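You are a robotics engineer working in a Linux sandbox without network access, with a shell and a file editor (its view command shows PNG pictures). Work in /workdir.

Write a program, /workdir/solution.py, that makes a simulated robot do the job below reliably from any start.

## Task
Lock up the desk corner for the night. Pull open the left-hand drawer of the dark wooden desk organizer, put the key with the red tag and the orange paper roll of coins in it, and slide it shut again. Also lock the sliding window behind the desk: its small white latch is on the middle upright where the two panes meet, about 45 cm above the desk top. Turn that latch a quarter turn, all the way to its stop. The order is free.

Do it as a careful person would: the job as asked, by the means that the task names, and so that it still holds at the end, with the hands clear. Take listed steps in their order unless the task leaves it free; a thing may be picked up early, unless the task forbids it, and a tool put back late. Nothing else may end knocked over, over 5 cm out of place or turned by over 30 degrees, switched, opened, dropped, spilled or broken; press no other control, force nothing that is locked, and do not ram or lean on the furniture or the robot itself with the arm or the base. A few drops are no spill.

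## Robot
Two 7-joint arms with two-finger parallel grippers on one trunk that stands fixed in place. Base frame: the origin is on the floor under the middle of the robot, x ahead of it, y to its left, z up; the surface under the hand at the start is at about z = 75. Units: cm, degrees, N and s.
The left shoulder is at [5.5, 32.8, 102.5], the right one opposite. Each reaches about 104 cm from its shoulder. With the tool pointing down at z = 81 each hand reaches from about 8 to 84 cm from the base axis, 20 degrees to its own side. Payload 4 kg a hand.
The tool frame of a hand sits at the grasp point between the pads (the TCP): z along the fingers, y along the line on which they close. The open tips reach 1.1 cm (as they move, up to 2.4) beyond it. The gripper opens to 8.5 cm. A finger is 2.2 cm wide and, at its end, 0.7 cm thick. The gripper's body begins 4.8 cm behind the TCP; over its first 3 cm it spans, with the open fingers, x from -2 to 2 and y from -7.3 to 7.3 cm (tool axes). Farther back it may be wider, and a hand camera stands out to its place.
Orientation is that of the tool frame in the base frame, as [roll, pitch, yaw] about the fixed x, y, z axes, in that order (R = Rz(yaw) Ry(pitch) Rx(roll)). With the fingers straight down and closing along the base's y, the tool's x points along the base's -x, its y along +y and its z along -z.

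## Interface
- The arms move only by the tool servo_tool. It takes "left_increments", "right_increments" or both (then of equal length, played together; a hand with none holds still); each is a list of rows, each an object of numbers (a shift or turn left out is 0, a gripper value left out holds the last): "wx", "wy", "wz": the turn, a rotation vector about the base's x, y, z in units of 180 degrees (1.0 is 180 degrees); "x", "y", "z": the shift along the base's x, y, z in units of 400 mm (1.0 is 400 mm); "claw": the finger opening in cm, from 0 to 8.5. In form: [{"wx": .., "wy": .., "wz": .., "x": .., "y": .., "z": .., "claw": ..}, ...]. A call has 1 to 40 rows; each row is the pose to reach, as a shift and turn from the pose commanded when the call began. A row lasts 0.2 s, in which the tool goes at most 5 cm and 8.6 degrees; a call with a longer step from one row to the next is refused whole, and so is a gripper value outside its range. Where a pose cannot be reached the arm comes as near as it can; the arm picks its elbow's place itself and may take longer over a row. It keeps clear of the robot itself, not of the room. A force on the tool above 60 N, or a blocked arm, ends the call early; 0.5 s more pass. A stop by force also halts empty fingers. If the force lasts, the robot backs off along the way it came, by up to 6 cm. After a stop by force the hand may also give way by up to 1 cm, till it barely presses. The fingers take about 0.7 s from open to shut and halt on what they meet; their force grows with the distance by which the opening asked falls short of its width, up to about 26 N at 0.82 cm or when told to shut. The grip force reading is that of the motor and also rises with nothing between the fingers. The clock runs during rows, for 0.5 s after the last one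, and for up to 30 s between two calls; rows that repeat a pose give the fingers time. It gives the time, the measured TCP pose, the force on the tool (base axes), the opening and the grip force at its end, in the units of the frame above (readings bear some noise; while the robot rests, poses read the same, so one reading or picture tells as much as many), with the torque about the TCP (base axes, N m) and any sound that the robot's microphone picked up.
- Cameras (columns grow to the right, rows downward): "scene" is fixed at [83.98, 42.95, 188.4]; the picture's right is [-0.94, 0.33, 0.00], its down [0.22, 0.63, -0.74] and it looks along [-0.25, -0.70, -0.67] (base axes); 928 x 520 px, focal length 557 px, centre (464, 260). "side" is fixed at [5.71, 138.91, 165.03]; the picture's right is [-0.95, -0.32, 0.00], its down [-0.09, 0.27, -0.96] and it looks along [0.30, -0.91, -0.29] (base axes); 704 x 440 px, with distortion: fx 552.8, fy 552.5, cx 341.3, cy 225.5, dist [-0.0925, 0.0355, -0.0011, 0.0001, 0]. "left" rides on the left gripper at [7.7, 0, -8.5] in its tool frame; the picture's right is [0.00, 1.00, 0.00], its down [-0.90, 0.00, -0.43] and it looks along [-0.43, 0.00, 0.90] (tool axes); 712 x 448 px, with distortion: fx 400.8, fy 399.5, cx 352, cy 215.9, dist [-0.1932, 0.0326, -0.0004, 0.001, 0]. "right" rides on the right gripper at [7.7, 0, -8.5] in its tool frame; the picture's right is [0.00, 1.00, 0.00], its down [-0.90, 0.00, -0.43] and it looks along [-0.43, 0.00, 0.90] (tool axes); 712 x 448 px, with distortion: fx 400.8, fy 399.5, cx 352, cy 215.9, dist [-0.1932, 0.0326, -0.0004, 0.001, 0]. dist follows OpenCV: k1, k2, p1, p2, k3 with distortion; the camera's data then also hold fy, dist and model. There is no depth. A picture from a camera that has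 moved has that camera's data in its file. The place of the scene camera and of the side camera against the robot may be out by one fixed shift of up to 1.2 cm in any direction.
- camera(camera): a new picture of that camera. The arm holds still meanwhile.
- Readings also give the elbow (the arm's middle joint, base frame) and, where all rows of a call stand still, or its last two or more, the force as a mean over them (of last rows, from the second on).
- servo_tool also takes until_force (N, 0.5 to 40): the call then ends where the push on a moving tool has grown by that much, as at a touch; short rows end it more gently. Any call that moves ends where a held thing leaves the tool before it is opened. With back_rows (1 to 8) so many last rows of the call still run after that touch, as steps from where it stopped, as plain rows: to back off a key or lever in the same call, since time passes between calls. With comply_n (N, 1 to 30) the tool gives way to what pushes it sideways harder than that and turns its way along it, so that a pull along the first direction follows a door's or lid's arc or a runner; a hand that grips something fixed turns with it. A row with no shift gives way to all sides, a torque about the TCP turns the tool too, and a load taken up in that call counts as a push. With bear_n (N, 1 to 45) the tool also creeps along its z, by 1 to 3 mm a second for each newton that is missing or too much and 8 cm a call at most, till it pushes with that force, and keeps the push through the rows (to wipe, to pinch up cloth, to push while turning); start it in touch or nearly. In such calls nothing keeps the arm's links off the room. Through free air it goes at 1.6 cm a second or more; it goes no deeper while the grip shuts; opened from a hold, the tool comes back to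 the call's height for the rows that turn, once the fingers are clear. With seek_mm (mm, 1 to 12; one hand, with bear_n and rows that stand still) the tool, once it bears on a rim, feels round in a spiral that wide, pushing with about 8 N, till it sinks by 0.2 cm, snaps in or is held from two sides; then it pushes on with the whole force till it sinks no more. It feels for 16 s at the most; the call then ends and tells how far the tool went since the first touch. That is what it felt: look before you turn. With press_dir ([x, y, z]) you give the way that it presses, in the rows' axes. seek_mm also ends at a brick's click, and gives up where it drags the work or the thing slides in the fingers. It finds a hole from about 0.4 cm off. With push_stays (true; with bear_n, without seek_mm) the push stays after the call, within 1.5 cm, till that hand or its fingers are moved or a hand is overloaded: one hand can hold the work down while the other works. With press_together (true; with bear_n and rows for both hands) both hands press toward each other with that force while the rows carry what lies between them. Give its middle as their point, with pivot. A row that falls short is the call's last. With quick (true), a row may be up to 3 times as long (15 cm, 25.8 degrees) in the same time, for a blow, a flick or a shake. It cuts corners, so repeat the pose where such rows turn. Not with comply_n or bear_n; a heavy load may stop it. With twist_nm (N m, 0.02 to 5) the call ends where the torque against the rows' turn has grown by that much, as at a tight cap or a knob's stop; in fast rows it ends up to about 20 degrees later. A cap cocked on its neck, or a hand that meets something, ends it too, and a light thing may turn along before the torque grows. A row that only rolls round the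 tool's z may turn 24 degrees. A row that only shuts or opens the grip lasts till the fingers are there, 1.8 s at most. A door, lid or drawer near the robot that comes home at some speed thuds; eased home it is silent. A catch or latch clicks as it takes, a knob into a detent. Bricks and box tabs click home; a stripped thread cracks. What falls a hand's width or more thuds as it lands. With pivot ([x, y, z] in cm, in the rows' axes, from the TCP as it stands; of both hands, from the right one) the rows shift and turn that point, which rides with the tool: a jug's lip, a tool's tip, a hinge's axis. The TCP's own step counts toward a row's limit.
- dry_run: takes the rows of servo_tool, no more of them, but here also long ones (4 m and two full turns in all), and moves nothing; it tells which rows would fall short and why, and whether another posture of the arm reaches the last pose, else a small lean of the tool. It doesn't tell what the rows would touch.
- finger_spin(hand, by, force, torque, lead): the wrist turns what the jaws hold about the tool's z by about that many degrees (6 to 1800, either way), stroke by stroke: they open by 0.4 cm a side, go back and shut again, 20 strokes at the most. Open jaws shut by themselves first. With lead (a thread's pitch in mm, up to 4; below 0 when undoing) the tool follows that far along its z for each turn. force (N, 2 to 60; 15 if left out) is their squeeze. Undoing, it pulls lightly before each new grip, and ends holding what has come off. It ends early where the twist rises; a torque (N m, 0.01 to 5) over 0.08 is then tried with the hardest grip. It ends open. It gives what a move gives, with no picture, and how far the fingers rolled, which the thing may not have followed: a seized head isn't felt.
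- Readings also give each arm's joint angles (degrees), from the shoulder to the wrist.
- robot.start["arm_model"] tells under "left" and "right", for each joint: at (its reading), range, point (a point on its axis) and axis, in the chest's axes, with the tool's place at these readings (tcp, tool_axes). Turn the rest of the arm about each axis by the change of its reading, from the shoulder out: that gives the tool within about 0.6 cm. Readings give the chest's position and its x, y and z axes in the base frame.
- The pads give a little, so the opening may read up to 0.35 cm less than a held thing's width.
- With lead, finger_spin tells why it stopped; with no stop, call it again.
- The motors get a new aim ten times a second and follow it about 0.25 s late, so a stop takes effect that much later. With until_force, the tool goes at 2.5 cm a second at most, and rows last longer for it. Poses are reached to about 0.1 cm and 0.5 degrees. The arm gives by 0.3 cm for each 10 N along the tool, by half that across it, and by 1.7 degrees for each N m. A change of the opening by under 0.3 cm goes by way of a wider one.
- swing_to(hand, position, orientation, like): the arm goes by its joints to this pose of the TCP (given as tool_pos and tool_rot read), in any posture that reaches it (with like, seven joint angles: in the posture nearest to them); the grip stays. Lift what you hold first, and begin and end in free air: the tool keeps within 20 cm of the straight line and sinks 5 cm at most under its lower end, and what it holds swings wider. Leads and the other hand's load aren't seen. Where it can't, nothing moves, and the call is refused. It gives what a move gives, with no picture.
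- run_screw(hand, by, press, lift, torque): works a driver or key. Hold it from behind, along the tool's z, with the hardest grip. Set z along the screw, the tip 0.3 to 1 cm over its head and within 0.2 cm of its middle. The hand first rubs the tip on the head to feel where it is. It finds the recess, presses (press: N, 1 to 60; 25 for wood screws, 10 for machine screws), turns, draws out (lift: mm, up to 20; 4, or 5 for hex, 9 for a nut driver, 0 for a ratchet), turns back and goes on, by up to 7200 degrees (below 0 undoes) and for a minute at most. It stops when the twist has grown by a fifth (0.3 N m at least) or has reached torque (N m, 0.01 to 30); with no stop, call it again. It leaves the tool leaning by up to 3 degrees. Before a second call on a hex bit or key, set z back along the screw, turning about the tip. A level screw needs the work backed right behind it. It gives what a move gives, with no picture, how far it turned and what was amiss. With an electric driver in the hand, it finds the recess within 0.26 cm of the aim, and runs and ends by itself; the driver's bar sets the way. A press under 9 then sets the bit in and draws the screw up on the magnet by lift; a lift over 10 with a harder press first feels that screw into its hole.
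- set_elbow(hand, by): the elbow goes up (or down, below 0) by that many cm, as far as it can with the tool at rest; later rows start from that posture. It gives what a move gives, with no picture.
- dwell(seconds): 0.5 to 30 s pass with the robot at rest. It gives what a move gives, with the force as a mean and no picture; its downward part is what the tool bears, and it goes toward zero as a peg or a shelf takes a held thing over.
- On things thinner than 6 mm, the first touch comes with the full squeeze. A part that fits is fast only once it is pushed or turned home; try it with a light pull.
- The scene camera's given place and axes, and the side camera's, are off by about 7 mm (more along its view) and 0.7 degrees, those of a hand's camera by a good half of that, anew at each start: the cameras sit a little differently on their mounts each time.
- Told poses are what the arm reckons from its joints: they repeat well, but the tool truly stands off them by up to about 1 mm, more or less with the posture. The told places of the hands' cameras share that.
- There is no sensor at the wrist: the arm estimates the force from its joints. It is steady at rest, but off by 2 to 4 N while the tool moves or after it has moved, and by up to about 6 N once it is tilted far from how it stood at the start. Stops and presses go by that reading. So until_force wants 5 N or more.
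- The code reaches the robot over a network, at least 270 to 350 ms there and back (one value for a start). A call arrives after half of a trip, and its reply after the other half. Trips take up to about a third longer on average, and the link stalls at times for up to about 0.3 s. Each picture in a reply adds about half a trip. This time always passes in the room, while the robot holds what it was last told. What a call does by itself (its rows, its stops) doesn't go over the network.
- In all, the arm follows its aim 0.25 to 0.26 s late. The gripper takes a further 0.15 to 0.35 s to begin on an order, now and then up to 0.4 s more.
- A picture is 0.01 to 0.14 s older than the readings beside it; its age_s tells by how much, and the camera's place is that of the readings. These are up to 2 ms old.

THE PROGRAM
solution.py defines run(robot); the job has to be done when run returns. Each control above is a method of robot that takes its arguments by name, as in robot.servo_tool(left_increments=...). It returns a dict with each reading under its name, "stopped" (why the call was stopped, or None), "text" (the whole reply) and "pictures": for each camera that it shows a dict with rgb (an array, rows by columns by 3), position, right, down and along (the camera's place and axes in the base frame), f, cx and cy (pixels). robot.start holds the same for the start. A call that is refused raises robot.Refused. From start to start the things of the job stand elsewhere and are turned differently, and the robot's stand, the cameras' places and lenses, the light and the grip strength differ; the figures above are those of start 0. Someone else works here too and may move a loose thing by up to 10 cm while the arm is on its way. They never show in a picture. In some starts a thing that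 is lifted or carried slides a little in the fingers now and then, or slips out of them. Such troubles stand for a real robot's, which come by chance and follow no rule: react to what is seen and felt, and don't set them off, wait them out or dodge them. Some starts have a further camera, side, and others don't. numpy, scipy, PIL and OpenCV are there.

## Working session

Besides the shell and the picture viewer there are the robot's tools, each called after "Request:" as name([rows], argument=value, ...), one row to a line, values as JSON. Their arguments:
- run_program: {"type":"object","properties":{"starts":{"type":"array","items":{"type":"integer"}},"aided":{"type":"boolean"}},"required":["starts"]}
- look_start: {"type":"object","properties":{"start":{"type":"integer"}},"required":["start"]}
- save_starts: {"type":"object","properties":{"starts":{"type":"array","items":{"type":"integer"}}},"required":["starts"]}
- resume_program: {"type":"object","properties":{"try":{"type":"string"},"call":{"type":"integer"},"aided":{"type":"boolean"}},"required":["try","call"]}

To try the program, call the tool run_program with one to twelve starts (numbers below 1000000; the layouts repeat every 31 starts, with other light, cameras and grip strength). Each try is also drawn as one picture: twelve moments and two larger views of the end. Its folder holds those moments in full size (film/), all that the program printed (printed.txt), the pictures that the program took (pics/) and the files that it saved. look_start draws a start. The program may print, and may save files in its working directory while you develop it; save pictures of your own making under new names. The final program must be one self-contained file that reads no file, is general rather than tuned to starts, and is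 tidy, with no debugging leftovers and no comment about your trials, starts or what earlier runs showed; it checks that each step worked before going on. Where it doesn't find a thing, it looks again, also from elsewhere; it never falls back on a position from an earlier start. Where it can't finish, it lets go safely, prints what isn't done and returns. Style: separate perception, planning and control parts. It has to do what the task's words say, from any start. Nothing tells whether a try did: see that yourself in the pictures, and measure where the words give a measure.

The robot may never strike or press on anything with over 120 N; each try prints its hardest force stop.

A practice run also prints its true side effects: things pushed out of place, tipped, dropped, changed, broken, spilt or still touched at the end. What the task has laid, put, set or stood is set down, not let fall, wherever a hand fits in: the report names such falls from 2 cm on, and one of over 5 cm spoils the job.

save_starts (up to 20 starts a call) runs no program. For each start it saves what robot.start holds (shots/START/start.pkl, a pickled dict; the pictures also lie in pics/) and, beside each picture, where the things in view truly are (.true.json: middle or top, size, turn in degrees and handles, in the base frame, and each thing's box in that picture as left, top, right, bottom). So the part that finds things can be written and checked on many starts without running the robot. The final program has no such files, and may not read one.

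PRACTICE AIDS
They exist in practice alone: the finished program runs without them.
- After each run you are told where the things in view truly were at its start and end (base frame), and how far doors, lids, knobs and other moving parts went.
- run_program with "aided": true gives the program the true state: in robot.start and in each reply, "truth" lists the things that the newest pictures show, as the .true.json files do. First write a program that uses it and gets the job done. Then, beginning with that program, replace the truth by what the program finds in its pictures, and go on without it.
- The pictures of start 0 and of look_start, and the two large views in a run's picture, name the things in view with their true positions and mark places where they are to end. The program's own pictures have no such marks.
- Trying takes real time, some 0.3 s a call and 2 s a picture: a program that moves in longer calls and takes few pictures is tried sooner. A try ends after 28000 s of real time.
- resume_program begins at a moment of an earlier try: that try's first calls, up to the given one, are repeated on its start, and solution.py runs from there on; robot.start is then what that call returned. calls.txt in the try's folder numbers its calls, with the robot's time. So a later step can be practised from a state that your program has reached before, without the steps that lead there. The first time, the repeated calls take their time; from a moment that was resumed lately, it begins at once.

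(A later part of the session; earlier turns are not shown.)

```bash
cd /workdir && cat src/e_ctl.py
```

```text
# ======================================================================================
# Control
# ======================================================================================

class Trouble(Exception):
    """A step did not work."""


class Arm:
    """One arm, with its readings and its camera."""

    def __init__(self, robot, hand):
        self.robot, self.hand, self.reply = robot, hand, robot.start
        self.kinematics = Kinematics(robot.start, hand)
        self.home = (self.pose, self.posture)
        self.held = None
        self.samples = [robot.start['pictures'][hand]]
        self.shift = self.calibration()

    def read(self, name):
        return np.array(self.reply[f'{self.hand}_{name}'], float)

    @property
    def pose(self):
        return Pose(self.read('tool_pos'), from_angles(self.read('tool_rot')))

    @property
    def posture(self):
        return self.read('joint angles')

    @property
    def opening(self):
        return float(self.read('grip_width'))

    def calibration(self):
        return camera_shift(self.samples, *self.home[0], float(self.robot.start[f'{self.hand}_grip_width']))

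    def look(self, calibrate=False):
        """A new view. With `calibrate`, its open fingers also serve to place the camera more exactly."""
        picture = self.robot.camera(camera=self.hand)['pictures'][self.hand]
        if calibrate and self.opening > OPEN - 0.1:
            self.samples.append(picture)
            self.shift = self.calibration()
        view = View(picture, self.shift)
        view.hide_fingers(*self.pose, self.opening)
        return view

    def send(self, poses, claw=None, **options):
        """Moves through the poses, one to a row. Tells whether something stopped it."""
        rows = [dict(zip(('x', 'y', 'z', 'wx', 'wy', 'wz'), [*(shift / 40).tolist(), *(turn / 180).tolist()]))
                for shift, turn in map(self.off, poses)]
        if claw is not None:
            rows[0]['claw'] = min(float(claw), OPEN)
        try:
            self.reply = self.robot.servo_tool(**{f'{self.hand}_increments': rows}, **options)
        except self.robot.Refused as refusal:
            raise Trouble(f'a move was refused: {refusal}') from None
        if self.held and self.opening < 0.5 * self.held.width:
            name, self.held = self.held.name, None
            raise Trouble(f'{name} slipped out of the fingers')
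        return bool(self.reply['stopped'])

    def play(self, shift=(0, 0, 0), turn=(0, 0, 0), step=3.5, turn_step=7.0, **options):
        """An even move from where the hand is. Tells whether something stopped it."""
        goal = Pose(self.pose.place + shift, rotation(turn) @ self.pose.tool)
        return self.send(waypoints([self.pose, goal], max(step, np.linalg.norm(shift) / 39), turn_step), **options)

    def trace(self, poses):
        """One slow, unbroken move through a few poses close by; a pose that is given twice is a sharp corner."""
        rows = waypoints([self.pose] + poses, 1.0, 7.0)
        if self.send(rows[:40]):
            raise Trouble(f'the arm was stopped: {self.reply["stopped"]}')
        if len(rows) > 40 or np.linalg.norm(self.off(poses[-1])[0]) > 0.4:
            self.go(poses[-1], step=1.0)

    def off(self, pose):
        return pose.place - self.pose.place, turn_between(self.pose.tool, pose.tool)

    def go(self, pose, claw=None, step=3.5, within=0.4):
        """A move through free air."""
        for _ in range(3):
            if self.play(*self.off(pose), step=step, claw=claw):
                raise Trouble(f'the arm was stopped: {self.reply["stopped"]}')
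            distance, angle = map(np.linalg.norm, self.off(pose))
            if distance < within and angle < 1.5:
                return
        if distance > 2 * within or angle > 3:
            raise Trouble('a pose is out of reach')

    def feel(self, pose, force=7.0, step=0.4, expect=0.0):
        """A slow move that ends at a touch. Tells how far short of the pose it ended, or None without a touch.

        The force reading drifts, so a touch counts only within `expect` of the pose or if it comes twice."""
        short = np.inf
        for _ in range(5):
            if not self.play(*self.off(pose), step=step, turn_step=4.0, until_force=force):
                return None
            before, short = short, np.linalg.norm(self.off(pose)[0])
            if short < expect or before - short < 0.25:
                break
        return short

    def grip(self, opening, **options):
        self.play(claw=opening, **options)

    def swing(self, pose, posture):
        """Tells whether the arm could swing to the pose."""
        try:
            self.reply = self.robot.swing_to(hand=self.hand, position=pose.place.tolist(),
                                             orientation=to_angles(pose.tool).tolist(), like=posture.tolist())
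        except self.robot.Refused:
            return False
        if self.reply['stopped']:
            raise Trouble(f'the arm was stopped: {self.reply["stopped"]}')
        return True

    def withdraw(self, front):
        """Straight up from the organizer, then towards the station as far as the arm gets."""
        place, tool = self.pose
        if place[2] < CLEAR_OF_TOP + 3:
            self.go(Pose(place * [1, 1, 0] + UP * (CLEAR_OF_TOP + 3), tool), within=2.0)
        if place[2] < CLEAR_OF_DESK:
            self.play(station_for(front, self.kinematics.shoulder) - self.pose.place)

    def prepare(self, front, routes, stations=()):
        """Picks one of the routes, and first swings to another posture if none can be followed from this one."""
        routes = self.kinematics.near_enough(routes)[:6]
        route = route_in_reach(self.kinematics, front, self.posture, self.pose, routes)
        if route is not None:
            return route
        self.withdraw(front)
        stations = [*stations, station_for(front, self.kinematics.shoulder)]
        for route, pose, posture in swings_for(self.kinematics, front, self.posture, stations, routes)[:8]:
            if self.swing(pose, posture):
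                return route
        raise Trouble('the arm has no way to get there')


class Organizer:
    """The work at the desk organizer."""

    def __init__(self, robot):
        self.robot = robot
        self.arm = self.front = None
        self.travel = self.sight_error = 0.0
        self.seen = {}

    def start_views(self):
        start, views = self.robot.start, []
        for name, picture in start['pictures'].items():
            views.append(View(picture))
            if name in ('left', 'right'):
                views[-1].hide_fingers(np.array(start[f'{name}_tool_pos']), from_angles(start[f'{name}_tool_rot']),
                                       start[f'{name}_grip_width'])
        return views

    def locate(self, crew):
        """Finds the left drawer: roughly in all cameras, then from above, then from close before it."""
        views = self.start_views()
        for attempt in range(4):
            guesses = organizer_guesses(views)
            guess = guesses[max(attempt - 1, 0) % len(guesses)]
            self.arm = arm = crew.nearest(guess, guess.origin)
            above = Pose(station_for(guess, arm.kinematics.shoulder), leaning(guess, 10))
            before = viewpoint(guess.at(2, 0, KNOB_HEIGHT), leaning(guess, 15), 27)
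            routes = [[above, before] + route for route in drawer_routes(guess, 0.0, DRAWER_TRAVEL)]
            try:
                arm.prepare(guess, routes)
            except Trouble:
                continue
            arm.go(above, claw=OPEN, within=2.0)
            views.append(arm.look(calibrate=True))
            front = square_up(views[-1], guess)
            if front is None:
                continue
            arm.go(viewpoint(front.at(2, 0, KNOB_HEIGHT), leaning(front, 15), 27), within=1.0)
            views.append(arm.look(calibrate=True))
            self.front = find_knob(views[-1], square_up(views[-1], front) or front, 8.0)
            if self.front is not None:
                return
            arm.withdraw(guess)
        raise Trouble('the organizer was not found')

    def see_knob(self, tool, travel):
        """The knob as seen from just above it, with the drawer about this far out."""
        for up, reach in ((7.0, 2.0), (10.0, 4.0)):
            self.arm.go(knob_pose(self.front, tool, travel + 2, up), claw=OPEN, within=1.0)
            knob = find_knob(self.arm.look(), Face(self.front.at(0, travel, KNOB_HEIGHT), self.front.out), reach)
            if knob is not None:
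                return knob
        raise Trouble('the knob is not to be seen')

    def see_travel(self, tool):
        self.travel = self.front.measure(self.see_knob(tool, self.travel).origin)[1] - self.sight_error

    def felt_travel(self, tool):
        """How far out the drawer is if the finger pads touch its front."""
        return (self.arm.pose.place - knob_pose(self.front, tool, FRONT_OUT).place) @ self.front.out

    def reach_front(self, tool):
        """Brings the fingers down on both sides of the knob, just before the drawer's front."""
        self.arm.go(knob_pose(self.front, tool, self.travel + 1.0, 3.0), claw=KNOB_OPENING, step=2.0)
        if self.arm.feel(knob_pose(self.front, tool, self.travel + 0.3), force=10) is not None:
            raise Trouble('something is in the way of the knob')

    def leave_front(self, tool):
        self.arm.grip(KNOB_OPENING)
        self.arm.go(knob_pose(self.front, tool, self.travel + 0.8, 3.0), step=1.0, within=1.0)

    def touch_front(self, tool):
        """Places the shut drawer's front exactly, by touching it with both finger pads."""
        if self.arm.feel(knob_pose(self.front, tool, FRONT_OUT - 1.6), force=6, step=0.15, expect=2.1) is None:
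            raise Trouble("the drawer's front was not felt")
        self.sight_error = -np.clip(self.felt_travel(tool), -0.7, 0.4)
        self.front = Face(self.front.origin - self.sight_error * self.front.out, self.front.out)

    def open(self):
        arm = self.arm
        tool = arm.prepare(self.front, drawer_routes(self.front, self.travel, DRAWER_TRAVEL))[0].tool
        if self.travel < 0.5:
            self.front, self.travel = self.see_knob(tool, 0.0), 0.0
        self.reach_front(tool)
        if self.travel == 0.0:
            self.touch_front(tool)
            arm.play(self.front.out * 0.25)
        else:
            arm.go(knob_pose(self.front, tool, self.travel + FRONT_OUT + 0.2), step=0.5)
        arm.grip(0.0, comply_n=6)
        if 0.7 < arm.opening < 1.7:
            start = arm.pose.place
            arm.play(self.front.out * (DRAWER_TRAVEL - 0.15 - self.travel), step=0.5, until_force=22)
            self.travel += (arm.pose.place - start) @ self.front.out
        self.leave_front(tool)
        self.see_travel(tool)
        if self.travel < DRAWER_TRAVEL - 0.7:
            raise Trouble('the drawer did not come out')

    def shut(self):
        arm, front = self.arm, self.front
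        tool = arm.prepare(front, drawer_routes(front, self.travel, 0.0))[0].tool
        arm.go(knob_pose(front, tool, self.travel + 2, 7.0))
        self.reach_front(tool)
        short = None
        if self.travel > 1.5:
            short = arm.feel(knob_pose(front, tool, FRONT_OUT + 1.0), force=16, step=0.5)
        if short is None:
            arm.feel(knob_pose(front, tool, FRONT_OUT - 0.5), force=9, step=0.08, expect=0.6)
        felt = self.travel = max(self.felt_travel(tool), 0.0)
        self.leave_front(tool)
        self.see_travel(tool)
        if max(felt, self.travel) > 0.3:
            self.travel = max(felt, self.travel)
            raise Trouble('the drawer did not go home')

    def sight(self, item, view):
        """The item on the organizer, in its drawer or on the desk about it, or None."""
        front, travel = self.front, self.travel
        for ground in (TOP_HEIGHT, FLOOR_HEIGHT, DESK_HEIGHT):
            for sighting in item.find(view, front.at(8, -2, ground), 38):
                right, out, height = front.measure(sighting.middle)
                passed = surface_height(front, travel, view.slide(sighting.middle, UP * max(height, WALL_HEIGHT), UP))
                if ground == FLOOR_HEIGHT:
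                    fits = abs(right) < DRAWER_HALF and out < travel + INSIDE_OUT and passed < TOP_HEIGHT
                else:
                    fits = abs(passed - ground) < 0.8
                if fits:
                    return sighting
        return None

    def spot(self, item):
        """Takes a new view and notes where both items lie; tells whether this one was in it."""
        view = self.arm.look()
        sightings = {each: self.sight(each, view) for each in ITEMS}
        self.seen.update({each: sighting for each, sighting in sightings.items() if sighting is not None})
        return sightings[item] is not None

    def lies_inside(self, item):
        """Looks for the item from one place after another, and tells whether it is in the drawer."""
        for routes in lookouts(self.front):
            try:
                pose, = self.arm.prepare(self.front, routes)
                self.arm.go(pose, claw=OPEN, within=2.0)
            except Trouble:
                continue
            if self.spot(item):
                return self.seen[item].ground == FLOOR_HEIGHT
        raise Trouble(f'{item.name} is not to be seen')

    def in_fingers(self, item):
        """Where the held item's middle is along the fingers' width, or None if it can't be made out."""
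        place, tool = self.arm.pose
        under = place - holding_pose(item, np.zeros(3), tool).place
        for sighting in item.find(self.arm.look(), under, 7):
            if abs((sighting.middle - under) @ tool[:, 1]) < 0.8:
                return (sighting.middle - under) @ level(tool[:, 0])
        return None

    def hover(self, item):
        """Brings the hand over the item where it lies now, and gives the route on which it goes into the drawer."""
        arm = self.arm
        for _ in range(5):
            route = arm.prepare(self.front, stow_routes(item, self.seen, self.front, self.travel))
            distance, angle = map(np.linalg.norm, arm.off(route[0]))
            if distance < 1.0 and angle < 10:
                return route
            arm.go(route[0], claw=OPEN, step=2.5)
            if not self.spot(item) or self.seen[item].ground == FLOOR_HEIGHT:
                break
        raise Trouble(f'{item.name} is no longer where it was')

    def take(self, item, grasp):
        """Feels for the surface on both sides of the item, and grips it just above that."""
        arm, opening = self.arm, item.width + FINGER_ROOM
        arm.go(Pose(grasp.place + UP * 3.2, grasp.tool), claw=opening, step=1.0, within=0.15)
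        short = arm.feel(Pose(grasp.place - UP * (item.gap + 1.4), grasp.tool), force=6, step=0.2, expect=1.7)
        if short is None or short > 1.7:
            raise Trouble(f'the fingers did not come down beside {item.name}')
        arm.play(UP * (item.gap + 0.1 + tip_reach(item.width) - tip_reach(opening)))
        arm.grip(0.0)
        offset = self.in_fingers(item) if abs(arm.opening - item.width) < 0.6 else np.inf
        if offset is not None and abs(offset) > 1.0:
            arm.grip(opening)
            raise Trouble(f'the fingers missed the middle of {item.name}')
        arm.held = item

    def lay_in(self, item, route):
        """Carries the held item along its way, sets it down on the drawer's floor and lifts the hand out."""
        arm = self.arm
        lifted, across, ready, *rest = route
        arm.trace([lifted, lifted, across, ready])
        offset = self.in_fingers(item) or 0.0
        edge, inside, *turning, floor = [Pose(place - offset * level(tool[:, 0]), tool) for place, tool in rest]
        arm.trace([edge, edge, inside])
        for pose in turning:
            if arm.feel(pose, force=8) is not None:
                raise Trouble(f'{item.name} caught on the drawer')
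        short = arm.feel(Pose(floor.place - UP * 1.4, floor.tool), force=6, step=0.25, expect=2.0)
        if short is None or short > 3.8:
            raise Trouble(f'{item.name} did not come down on the floor of the drawer')
        arm.held = None
        arm.grip(item.width + 1.2)
        arm.go(Pose(floor.place + UP * 14, floor.tool), step=1.5, within=1.0)

    def stow(self, item):
        """Puts the item in the drawer and sees that it lies there."""
        for _ in range(4):
            if self.lies_inside(item):
                return
            try:
                _, grasp, *route = self.hover(item)
                self.take(item, grasp)
                self.lay_in(item, route)
            except Trouble as trouble:
                print(f'Trying again: {trouble}.')
                self.let_go()
        if not self.lies_inside(item):
            raise Trouble(f'{item.name} would not go in')

    def let_go(self):
        """Sets down what the hand holds, and lifts the hand clear."""
        arm = self.arm
        try:
            if arm.held:
                arm.feel(Pose(arm.pose.place - UP * 12, arm.pose.tool), force=6, step=0.3)
                arm.held, opening = None, arm.opening + 1.2
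                arm.grip(opening)
        except Trouble as trouble:
            print(f'While setting it down: {trouble}.')
        arm.held = None
        arm.play(UP * max(TOP_HEIGHT + 9 - arm.pose.place[2], 0.0), step=0.5, until_force=20)


class Window:
    """The work at the window's latch."""

    def __init__(self, crew, front):
        self.front = front
        self.arm = crew.nearest(front, front.at(LEFT_END + TOP_LENGTH / 2, -50, LATCH_HEIGHT))
        self.latch = None
        self.turned = 0.0

    def locate(self):
        """Finds the upright from two places, then the open latch on it from closer by."""
        arm, front = self.arm, self.front
        for middle in (16.0, 30.0, 2.0):
            poses = [Pose(front.at(middle + side, -24, LATCH_HEIGHT + 5), frame(-front.out, UP)) for side in (-8, 8)]
            ahead = Face(front.at(middle + 8, -60, LATCH_HEIGHT), front.out)
            arm.withdraw(front)
            arm.prepare(front, [poses + latch_route(ahead)], [poses[0].place, front.at(middle, -14, LATCH_HEIGHT + 10)])
            views = []
            for pose in poses:
                arm.go(pose, claw=OPEN, within=2.0)
                views.append(arm.look())
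            upright = find_upright(views, Face(front.at(middle, -24, LATCH_HEIGHT), front.out))
            if upright is None:
                continue
            arm.go(Pose(upright.at(0, 22, LATCH_HEIGHT + 3), poses[0].tool), within=1.0)
            view = arm.look()
            upright = centre_on_upright(view, square_to_rail(view, upright))
            self.latch = upright and find_paddle(view, upright, 9.0)
            if self.latch is not None:
                return
        raise Trouble('the open latch was not found')

    def aim(self, viewing):
        """Places the open latch exactly: the upright from straight before it, the paddle from between the fingers."""
        arm = self.arm
        arm.go(viewing, claw=OPEN)
        upright = centre_on_upright(arm.look(), self.latch) or self.latch
        arm.go(latch_pose(upright, 6.0), claw=KNOB_OPENING, step=2.0, within=0.15)
        self.latch = find_paddle(arm.look(), upright, 1.5)
        if self.latch is None:
            raise Trouble('the latch is not to be seen')

    def take_paddle(self):
        """Feels for the upright with the fingers round the paddle, and grips the paddle just before it."""
        arm, latch = self.arm, self.latch
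        arm.go(latch_pose(latch, 4.0, self.turned), claw=KNOB_OPENING, step=1.0, within=0.12)
        short = arm.feel(latch_pose(latch, -1.5, self.turned), force=6, step=0.2, expect=2.2)
        if short is None or short > 2.9:
            raise Trouble('the fingers did not get round the latch')
        arm.play(latch.out * 1.1, step=0.6)
        arm.grip(0.0, comply_n=6)
        if not 0.6 < arm.opening < 1.5:
            raise Trouble('the fingers missed the latch')

    def turn(self):
        """Turns the paddle downwards till its stop begins to prise the fingers apart."""
        arm, out, width = self.arm, self.latch.out, self.arm.opening
        for _ in range(16):
            before, angle = arm.pose.tool, np.clip(84 - self.turned, 2.5, 21)
            arm.play(turn=out * angle, turn_step=3.6, pivot=(PADDLE_GRIP * before[:, 0]).tolist())
            if arm.opening < width / 2:
                raise Trouble('the latch slipped out of the fingers')
            self.turned += turn_between(before, arm.pose.tool) @ out
            if self.turned > 86 and arm.opening > width + 0.12:
                return
            if self.turned > 106 or arm.opening > width + 0.4:
                break
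        self.turned = min(self.turned, 80.0)
        raise Trouble('the latch did not reach its stop')

    def lock(self):
        arm = self.arm
        if self.turned < 8:
            self.locate()
        viewing = arm.prepare(self.front, [latch_route(self.latch, self.turned)],
                              [self.latch.at(0, 34, LATCH_HEIGHT + 5)])[0]
        if self.turned < 8:
            self.turned = 0.0
            self.aim(viewing)
        self.take_paddle()
        self.turn()
        self.let_go()
        arm.go(viewing, claw=OPEN, within=1.0)
        if find_paddle(arm.look(), self.latch, 1.5) is not None:
            self.turned = 0.0
            raise Trouble('the latch is still open')
        arm.play(self.latch.out * 14 + UP * 4)

    def let_go(self):
        """Opens the fingers and draws them back from the window."""
        arm = self.arm
        arm.grip(max(arm.opening, KNOB_OPENING))
        if self.latch is not None:
            arm.play(self.latch.out * max(9.0 - self.latch.measure(arm.pose.place)[1], 0.0), step=1.0)


class Crew:
    """Both arms. One works at a time while the other waits where it began."""

    def __init__(self, robot):
        self.arms = [Arm(robot, hand) for hand in ('right', 'left')]
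        self.busy = None

    def nearest(self, front, place):
        arm = min(self.arms, key=lambda arm: np.linalg.norm(arm.kinematics.shoulder - place))
        if self.busy not in (None, arm):
            self.busy.withdraw(front)
            self.busy.swing(*self.busy.home)
        self.busy = arm
        return arm


class Checklist:
    """Runs the job's steps and keeps what is left undone."""

    def __init__(self):
        self.undone = {}

    def attempt(self, step, recover, times, otherwise):
        """Runs a step till it works, with `recover` after each failure. Tells whether it worked."""
        for _ in range(times):
            try:
                step()
                self.undone.pop(otherwise, None)
                return True
            except Trouble as trouble:
                self.undone[otherwise] = trouble
                print(f'A step failed: {trouble}.')
            try:
                recover()
            except Trouble as trouble:
                print(f'The hand did not get clear: {trouble}.')
                break
        return False

    def report(self):
        for what, why in self.undone.items():
            print(f'Not finished: {what} ({why}).')
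        if not self.undone:
            print('The key and the coins are in the shut drawer, and the window is locked.')


def run(robot):
    crew, organizer, checklist = Crew(robot), Organizer(robot), Checklist()
    if checklist.attempt(lambda: organizer.locate(crew), lambda: None, 2, 'nothing is done'):
        if checklist.attempt(organizer.open, organizer.let_go, 3, 'nothing is put in the drawer'):
            waiting = ITEMS
            for _ in range(2):
                waiting = [item for item in waiting if not checklist.attempt(
                    lambda: organizer.stow(item), organizer.let_go, 1, f'{item.name} is not in the drawer')]
        if organizer.travel > 0.25:
            checklist.attempt(organizer.shut, organizer.let_go, 3, 'the drawer is not shut')
        window = Window(crew, organizer.front)
        checklist.attempt(window.lock, window.let_go, 4, 'the window is not locked')
    checklist.report()
```

```bash
cd /workdir && cat src/b_view.py src/c_org.py
```

```text
# ======================================================================================
# Perception
# ======================================================================================

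class View:
    """A picture with its camera model. `shift` corrects the camera's place, in its own axes."""

    def __init__(self, picture, shift=(0.0, 0.0, 0.0)):
        self.rgb = np.asarray(picture['rgb'], np.float32)
        self.focal = np.array([picture['f'], picture.get('fy', picture['f'])], float)
        self.centre = np.array([picture['cx'], picture['cy']], float)
        self.lens = np.array(picture.get('dist', np.zeros(5)), float)
        axes = np.column_stack([picture['right'], picture['down'], picture['along']])
        self.axes = Rotation.from_matrix(axes).as_matrix()
        self.place = np.array(picture['position'], float) + self.axes @ np.asarray(shift, float)
        self.size = np.array(self.rgb.shape[1::-1])
        self.valid = np.ones(self.rgb.shape[:2], np.float32)

    def pixels(self, local):
        """Pixels of points given in the camera's axes; far outside where they can't be seen."""
        depth = np.maximum(local[..., 2], 1e-3)
        x, y = local[..., 0] / depth, local[..., 1] / depth
        square = x * x + y * y
        k1, k2, p1, p2, k3 = self.lens
        gain = 1 + square * (k1 + square * (k2 + square * k3))
        u = x * gain + 2 * p1 * x * y + p2 * (square + 2 * x * x)
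        v = y * gain + p1 * (square + 2 * y * y) + 2 * p2 * x * y
        pixels = np.stack([u, v], -1) * self.focal + self.centre
        return np.where((square < 3.0)[..., None], pixels, -1e4)

    def project(self, points):
        return self.pixels((np.asarray(points, float) - self.place) @ self.axes)

    def sample(self, points):
        """Colours at a grid of points in the room, and which of them are in sight."""
        pixels = self.project(points).astype(np.float32)
        colours = cv2.remap(self.rgb, pixels, None, cv2.INTER_LINEAR)
        return colours, cv2.remap(self.valid, pixels, None, cv2.INTER_LINEAR) > 0.99

    def plane(self, origin, across, down, columns, rows):
        """The picture as it lies on a plane."""
        return self.sample(origin + columns[None, :, None] * across + rows[:, None, None] * down)

    def slide(self, point, onto, normal):
        """Where the line of sight through a point meets a plane."""
        ray = point - self.place
        return self.place + ray * np.dot(onto - self.place, normal) / np.dot(ray, normal)

    def hide_fingers(self, tcp, tool, opening):
        """Marks the pixels that the hand's own fingers cover."""
        half, tip = opening / 2, tip_reach(opening)
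        pad = [(x, half + y, z) for x in (-1.15, 1.15) for y in (-0.05, 0.8) for z in (tip + 0.05, tip - 4)]
        pad += [(x, half + 1.4, z) for x in (-0.9, 0.9) for z in (tip - 1.0, tip - 4)]
        link = [(x, y, z) for x in (-2, 2)
                for y, z in ((half + 0.5, tip - 3.6), (half + 3.4, tip - 4), (0.3, -6), (6.5, -6))]
        for side in (-1, 1):
            for corners in (pad, link):
                points = tcp + (np.array(corners) * [1, side, 1]) @ tool.T
                local = (points - self.place) @ self.axes
                local[:, :2] = np.clip(local[:, :2], -1.2 * local[:, 2:], 1.2 * local[:, 2:])
                cv2.fillConvexPoly(self.valid, cv2.convexHull(self.pixels(local).astype(np.int32)), 0)


def pad_edges(opening):
    """Points on the edges of both finger pads that the hand's camera sees, with the edges' directions."""
    half, tip = opening / 2, tip_reach(opening)
    inner, outer, back, front = half + 0.17, half + 0.7, tip - 3.7, tip - 0.25
    edges = [((1.08, outer, back + 0.3), (1.08, outer, front - 0.2)),
             ((1.08, inner, back + 0.3), (1.08, inner, front - 0.2)),
             ((1.08, inner + 0.1, front), (1.08, outer - 0.1, front)),
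             ((1.08, inner + 0.1, back), (1.08, outer - 0.1, back)),
             ((-1.08, half, back + 0.8), (-1.08, half, front - 0.5)),
             ((-0.6, half, tip), (0.7, half, tip))]
    steps = np.linspace(0, 1, 7)[:, None]
    points, directions = [], []
    for side in (-1, 1):
        for a, b in np.array(edges) * [1, side, 1]:
            points.append(a + (b - a) * steps)
            directions.append(np.tile(unit(b - a), (len(steps), 1)))
    return np.vstack(points), np.vstack(directions)


def camera_shift(pictures, tcp, tool, opening):
    """How far the hand's camera sits from its told place, from where it sees the finger pads.

    The pictures are taken with the same opening; tcp and tool belong to the first of them."""
    view = View(pictures[0])
    points, directions = pad_edges(opening)
    local = (tcp + points @ tool.T - view.place) @ view.axes
    along = view.pixels(local + 0.1 * directions @ tool.T @ view.axes) - view.pixels(local)
    normals = along[:, ::-1] * [1, -1] / np.linalg.norm(along, axis=1, keepdims=True)
    logs = [np.log(np.asarray(picture['rgb'], np.float32) + 25) for picture in pictures]

    def fit_at(blur):
        slopes = []
        for image in logs:
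            image = cv2.GaussianBlur(image, (0, 0), blur)
            slopes.append(np.stack([cv2.Scharr(image, -1, 1, 0), cv2.Scharr(image, -1, 0, 1)], -1) * blur / 32)
        slopes = np.concatenate(slopes, 2)

        def fit(shifts):
            pixels = np.clip(view.pixels(local - shifts[:, None]), 0, view.size - 1.01)
            (u, v), (du, dv) = np.moveaxis(pixels.astype(int), -1, 0), np.moveaxis(pixels % 1, -1, 0)
            du, dv = du[..., None, None], dv[..., None, None]
            slope = ((slopes[v, u] * (1 - du) + slopes[v, u + 1] * du) * (1 - dv)
                     + (slopes[v + 1, u] * (1 - du) + slopes[v + 1, u + 1] * du) * dv)
            across = np.abs(np.einsum('spcd,pd->spc', slope, normals))
            lengthwise = np.abs(np.einsum('spcd,pd->spc', slope, normals[:, ::-1] * [1, -1]))
            return (np.sqrt(across + 0.01) - np.sqrt(lengthwise + 0.01)).mean((1, 2))
        return fit

    coarse, fine = fit_at(2.0), fit_at(1.0)
    steps = span(-1.0, 1.0, 0.1)
    grid = np.stack(np.meshgrid(steps, steps, steps[::2]), -1).reshape(-1, 3)
    scores = np.concatenate([coarse(part) for part in np.array_split(grid, 10)])
    results = [minimize(lambda s: -fine(s[None])[0], seed, method='Nelder-Mead',
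                        options=dict(initial_simplex=seed + 0.05 * np.eye(4, 3), xatol=0.003, fatol=1e-4))
               for seed in grid[np.argsort(-scores)[:5]]]
    best = min(results, key=lambda result: result.fun)
    return best.x


def ramp(value, low, high):
    """0 at `low`, 1 at `high`, straight in between."""
    return np.clip((value - low) / (high - low), 0.0, 1.0)


def shares(colours):
    """The red level, green as a share of red, and blue as a share of green."""
    red, green, blue = np.moveaxis(colours, -1, 0)
    return red, green / (red + 1), blue / (green + 1)


def dark_wood(colours):
    red, green, blue = shares(colours)
    return (ramp(red, 12, 24) * ramp(red, 90, 65) * ramp(green, 0.3, 0.4) * ramp(green, 0.7, 0.6)
            * ramp(blue, 0.38, 0.52) * ramp(blue, 1.1, 0.9))


def desk_top(colours):
    red, green, blue = shares(colours)
    return (ramp(red, 75, 115) * ramp(green, 0.58, 0.66) * ramp(green, 0.92, 0.84)
            * ramp(blue, 0.38, 0.46) * ramp(blue, 0.85, 0.75))


def organizer_guesses(views, count=3):
    """Likeliest places of the left drawer's knob, best first.

    The organizer is a dark top with free desk before it and at its left end."""
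    steps = span(-120.0, 120.0, 1.0)
    wood, desk = np.zeros((2, len(steps), len(steps)), np.float32)
    for view in views:
        colours, seen = view.plane(UP * TOP_HEIGHT, heading(0), heading(90), steps, steps)
        wood += seen * (dark_wood(colours) - 0.25)
        colours, seen = view.plane(UP * DESK_HEIGHT, heading(0), heading(90), steps, steps)
        desk += seen * (desk_top(colours) - 0.25)
    x, y = np.meshgrid(*[span(-50.0, 50.0, 1.0)] * 2)
    found = []
    for angle in range(0, 360, 2):
        out = heading(angle)
        right, ahead = y * out[0] - x * out[1], x * out[0] + y * out[1]
        beyond = np.maximum.reduce([-right, ahead, -TOP_DEPTH - ahead])
        top = np.where(beyond < 0, 1.0, np.where(beyond < 5, -1.0, 0.0)) * (right < TOP_LENGTH / 2)
        free = ((right > -16) & (right < TOP_LENGTH / 2) & (ahead < 7) & (ahead > -TOP_DEPTH) & (beyond > 1))
        score = np.minimum(cv2.filter2D(wood, -1, top.astype(np.float32)),
                           cv2.filter2D(desk, -1, free.astype(np.float32)) * 2)
        faces_robot = steps[None, :] * out[0] + steps[:, None] * out[1] < -15
        _, best, _, (column, row) = cv2.minMaxLoc(score, faces_robot.astype(np.uint8))
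        found.append((best, np.array([steps[column], steps[row], TOP_HEIGHT]), out))
    guesses = []
    for _, corner, out in sorted(found, key=lambda entry: -entry[0]):
        guess = Face(Face(corner, out).at(-LEFT_END, -TOP_EDGE, KNOB_HEIGHT), out)
        if all(np.linalg.norm(guess.origin - other.origin) > 12 or guess.out @ other.out < 0.8
               for other in guesses):
            guesses.append(guess)
    return guesses[:count]


def brightness(colours):
    return np.log(colours.mean(-1) + 12)


def square_up(view, guess):
    """The guess, set square to the line on which the organizer's front meets the desk, or None."""
    rights, outs = span(-12.0, 36.0, 0.4), span(-8.0, 6.0, 0.1)
    best = (0.0, None)
    for angle in span(-16.0, 16.0, 0.25):
        face = Face(guess.origin, spin(UP, angle) @ guess.out)
        colours, seen = view.plane(face.at(0, 0, DESK_HEIGHT), face.right, face.out, rights, outs)
        pale = ramp(colours[..., 1], 45, 95)
        step = np.maximum(pale[6:] - pale[:-6], 0) * (seen[6:] & seen[:-6])
        profile = ndimage.uniform_filter1d(step.mean(1), 5)
        if profile.max() > best[0]:
            best = (profile.max(), Face(face.at(0, outs[profile.argmax() + 3] - FRONT_OUT, KNOB_HEIGHT), face.out))
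    return best[1] if best[0] > 0.3 else None


def find_knob(view, guess, reach):
    """The knob near the guess, found by the white label in its black holder above it, or None."""
    step = 0.05
    x, z = np.meshgrid(span(-2.6, 2.6, step), span(-1.2, 2.2, step))
    pattern = np.full(x.shape, 0.3, np.float32)
    pattern[(np.abs(x) < 2.2) & (z > -1.1) & (z < 0.8) | (np.abs(x) < 0.6) & (z > 1.0)] = 0.0
    pattern[(np.abs(x) < 1.73) & (np.abs(z) < 0.56)] = 1.0
    rights, downs = span(-reach - 2.6, reach + 2.6, step), span(-3.7, 4.7, step)
    label = guess.at(0, LABEL_OUT, LABEL_HEIGHT)
    colours, _ = view.plane(label, guess.right, -UP, rights, downs)
    match = cv2.matchTemplate(brightness(colours), cv2.GaussianBlur(pattern, (0, 0), 1.5), cv2.TM_CCOEFF_NORMED)
    _, score, _, (column, row) = cv2.minMaxLoc(match)
    if score < 0.6:
        return None
    label = view.slide(label + (rights[column] + 2.6) * guess.right - (downs[row] + 1.2) * UP, label, UP)
    return Face(Face(label, guess.out).at(0, -LABEL_OUT, KNOB_HEIGHT), guess.out)


def roll_tones(colours, seen):
    """The share of green where a colour may be the roll's pale paper, and where it may be one of its orange bands."""
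    red, green, blue = shares(colours)
    paper = seen & (red > 40) & (green < 1.0) & (blue > 0.27) & (blue < 0.95)
    band = seen & (red > 55) & (green > 0.2) & (green < 0.62) & (blue < 0.62)
    return np.where(paper, green, 0.0), np.where(band, green, 1.0)


def fit_roll(view, middle, angle):
    """The middle and heading near these at which the roll's bands fit the picture best, all round its visible side."""
    marks = np.array([-2.95, -1.85, 1.85, 2.95, -2.6, -2.2, 2.2, 2.6])
    around = np.radians(span(-66, 66, 22))[:, None, None]
    grid = np.array(list(product(np.linspace(-1, 1, 9), repeat=3)))
    for reach in (1.6, 0.6, 0.2):
        middles, angles = middle + reach * grid * [1, 1, 0], angle + 12 * reach * grid[:, 2]
        axes = np.array([heading(each) for each in angles])
        sides = np.cross(axes, view.place - middles)
        sides /= np.linalg.norm(sides, axis=1, keepdims=True)
        lines = middles + ROLL_RADIUS * (np.sin(around) * sides + np.cos(around) * np.cross(sides, axes))
        paper, band = roll_tones(*view.sample(lines.reshape(-1, 1, 3) + marks[:, None] * np.tile(axes, (7, 1))[:, None]))
        score = ramp(paper[:, :4, None] - band[:, None, 4:], 0.0, 0.4).reshape(7, len(grid), -1).mean((0, 2))
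        weights = np.exp((score - score.max()) / 0.015)
        middle, angle = np.average(middles, 0, weights), np.average(angles, 0, weights)
    return middle, heading(angle)


def find_roll(view, around, reach):
    """Sightings of the coin roll on the level surface round a point: two orange bands on pale paper."""
    step = 0.2
    steps = span(-reach, reach, step)
    ridge = around + UP * 1.8 * ROLL_RADIUS
    paper, band = roll_tones(*view.plane(ridge, heading(0), heading(90), steps, steps))
    scores = []
    for angle in range(0, 180, 10):
        def at(tones, mark):
            return np.roll(tones, np.round(heading(angle)[1::-1] * mark / step).astype(int), (0, 1))

        darker = np.maximum(at(band, -2.4), at(band, 2.4))
        scores.append(sum(ramp(at(paper, mark) - darker, 0.05, 0.22) for mark in (-3.15, -1.6, -0.8, 0, 0.8, 1.6, 3.15)))
    scores = ndimage.uniform_filter(np.array(scores) / 7, (1, 3, 3))
    best, found = scores.max(0), []
    while best.max() > 0.74 and len(found) < 4:
        row, column = np.unravel_index(best.argmax(), best.shape)
        middle = view.slide(ridge + np.array([steps[column], steps[row], 0.0]), ridge - UP * 0.3, UP)
        middle, axis = fit_roll(view, middle * [1, 1, 0] + UP * (around[2] + ROLL_RADIUS),
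                                10.0 * scores[:, row, column].argmax())
        found.append(Sighting(middle, axis, around[2]))
        best[np.hypot(steps[:, None] - steps[row], steps - steps[column]) < 3.0] = 0.0
    return found


def tag_red(colours):
    red, green, blue = shares(colours)
    lit = ramp(red, 55, 85) * ramp(green, 0.46, 0.36)
    shaded = ramp(red, 22, 34) * ramp(green, 0.33, 0.26)
    return np.maximum(lit, shaded) * ramp(blue, 0.3, 0.45)


def find_tags(view, around, reach):
    """Middles of red frames of the key tag's size round a pale label, on the level plane round a point."""
    step = 0.1
    steps = span(-reach, reach, step)
    colours, seen = view.plane(around, heading(0), heading(90), steps, steps)
    colours = cv2.GaussianBlur(colours, (0, 0), 0.7)
    mask = ((tag_red(colours) > 0.5) & seen).astype(np.uint8)
    mask = cv2.morphologyEx(mask, cv2.MORPH_OPEN, cv2.getStructuringElement(cv2.MORPH_CROSS, (3, 3)))
    mask = cv2.morphologyEx(mask, cv2.MORPH_CLOSE, cv2.getStructuringElement(cv2.MORPH_ELLIPSE, (21, 21)))
    middles = []
    for outline in cv2.findContours(mask, cv2.RETR_EXTERNAL, cv2.CHAIN_APPROX_NONE)[0]:
        moments = cv2.moments(cv2.convexHull(outline))
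        if 5.5 < moments['m00'] * step ** 2 < 17.0:
            column, row = moments['m10'] / moments['m00'], moments['m01'] / moments['m00']
            label = cv2.getRectSubPix(shares(colours)[1], (11, 11), (column, row))
            if np.median(label) > 0.5:
                middles.append(around + np.array([column * step - reach, row * step - reach, 0.0]))
    return middles


def find_key(view, around, reach):
    """Sightings of the key on the level surface round a point; the axis runs from the red tag to the blade."""
    circle = np.radians(span(70, 290, 20))
    blade = [np.column_stack([span(2.3, 5.0, 0.3), np.full(10, side)]) for side in (0.0, -0.8, 0.8)]
    ring = [np.column_stack([radius * np.cos(circle) - 2.85, radius * np.sin(circle)]) for radius in (1.12, 0.7, 1.55)]
    axes = np.array([heading(angle) for angle in range(360)])
    found = []
    for middle in find_tags(view, around + UP * 0.4, reach):
        def stands_out(lines):
            means = []
            for line in lines:
                points = middle + line[:, :1] * axes[:, None] + line[:, 1:] * np.cross(UP, axes)[:, None]
                colours, seen = view.sample(points)
                means.append(np.where(seen[..., None], np.log(colours + 12), np.nan))
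            sides = np.nan_to_num([np.abs(means[0] - other).mean(-1) for other in means[1:]])
            return np.sort(sides.min(0), axis=1)[:, :-2].mean(1)

        score = ndimage.gaussian_filter1d(stands_out(blade) + 0.5 * stands_out(ring), 2.0, mode='wrap')
        if score.max() > 0.15:
            found.append((score.max(), Sighting(middle, axes[score.argmax()], around[2])))
    return [sighting for _, sighting in sorted(found, key=lambda entry: -entry[0])]


def warmth(colours):
    """Near 1 on the window's frame in the room's light, near 0 on the cold light outside."""
    return ramp(np.log((colours[..., 0] + 5) / (colours[..., 2] + 5)), -0.25, 0.2)


def bar_filter(profile, width, flank):
    """How much a stretch of this width stands above both of its flanks."""
    mean = ndimage.uniform_filter1d(profile, width)
    sides = ndimage.uniform_filter1d(profile, flank)
    offset = (width + flank) // 2
    return mean - np.maximum(np.roll(sides, offset), np.roll(sides, -offset))


def find_upright(views, before):
    """The window's middle upright somewhere behind a place: a pale bar between two panes in all views."""
    rights, heights = span(-70.0, 70.0, 0.2), span(LATCH_HEIGHT - 8, LATCH_HEIGHT + 10, 0.5)
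    best = (0.4, None)
    for out in span(-90.0, -12.0, 0.5):
        scores = []
        for view in views:
            colours, seen = view.plane(before.at(0, out, 0), before.right, UP, rights, heights)
            profile = np.where(seen, warmth(colours), 1.0).mean(0)
            scores.append(bar_filter(profile, 21, 15) * (seen.mean(0) > 0.7))
        score = np.mean(scores, 0) * (np.min(scores, 0) > 0.3)
        if score.max() > best[0]:
            best = (score.max(), Face(before.at(rights[score.argmax()], out, LATCH_HEIGHT), before.out))
    return best[1]


def square_to_rail(view, upright):
    """The upright's place, facing the way in which the lower edge of the panes comes out level."""
    rights, heights = span(-32.0, 32.0, 0.5), span(LATCH_HEIGHT - 24, LATCH_HEIGHT - 8, 0.1)

    def sharpness(face):
        colours, seen = view.plane(face.at(0, 0, 0), face.right, UP, rights, heights)
        light = brightness(colours)
        return np.sum(((light[2:] - light[:-2]) * (seen[2:] & seen[:-2])).mean(1) ** 2)

    return max((Face(upright.origin, spin(UP, angle) @ upright.out) for angle in span(-15.0, 15.0, 0.5)),
               key=sharpness)


def centre_on_upright(view, upright):
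    """The upright's middle from its two edges, in a view from straight before it, or None."""
    step = 0.02
    rights = span(-5.0, 5.0, step)
    colours, seen = view.plane(upright.origin, upright.right, UP, rights, span(-9.0, 3.0, 0.25))
    tint = np.log((colours[..., 0] + 5) / (colours[..., 2] + 5))
    if seen.all(1).sum() < 12:
        return None
    slope = ndimage.gaussian_filter1d(np.median(tint[seen.all(1)], axis=0), 3, order=1)
    left, right = rights[slope.argmax()], rights[slope.argmin()]
    if not 0.75 < (right - left) / UPRIGHT_WIDTH < 1.3:
        return None
    return Face(upright.origin + upright.right * (left + right) / 2, upright.out)


def find_paddle(view, upright, reach):
    """The upright's middle at the height at which the open latch sticks out to its left, or None."""
    step = 0.02
    ups = span(-reach - 2, reach + 2, step)
    origin = upright.origin + upright.out * PADDLE_STANDOFF
    colours, seen = view.plane(origin, upright.right, UP, span(-3.4, -2.7, 0.1), ups)
    sight = origin - view.place
    width = PADDLE_THICKNESS + PADDLE_DEPTH * abs(sight[2] / (sight @ upright.out))
    score = bar_filter(np.where(seen, warmth(colours), 0.0).mean(1), int(width / step), int(0.6 / step))
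    score = ndimage.gaussian_filter1d(score, 3) * (np.abs(ups) < reach)
    return Face(upright.origin + UP * ups[score.argmax()], upright.out) if score.max() > 0.35 else None
```

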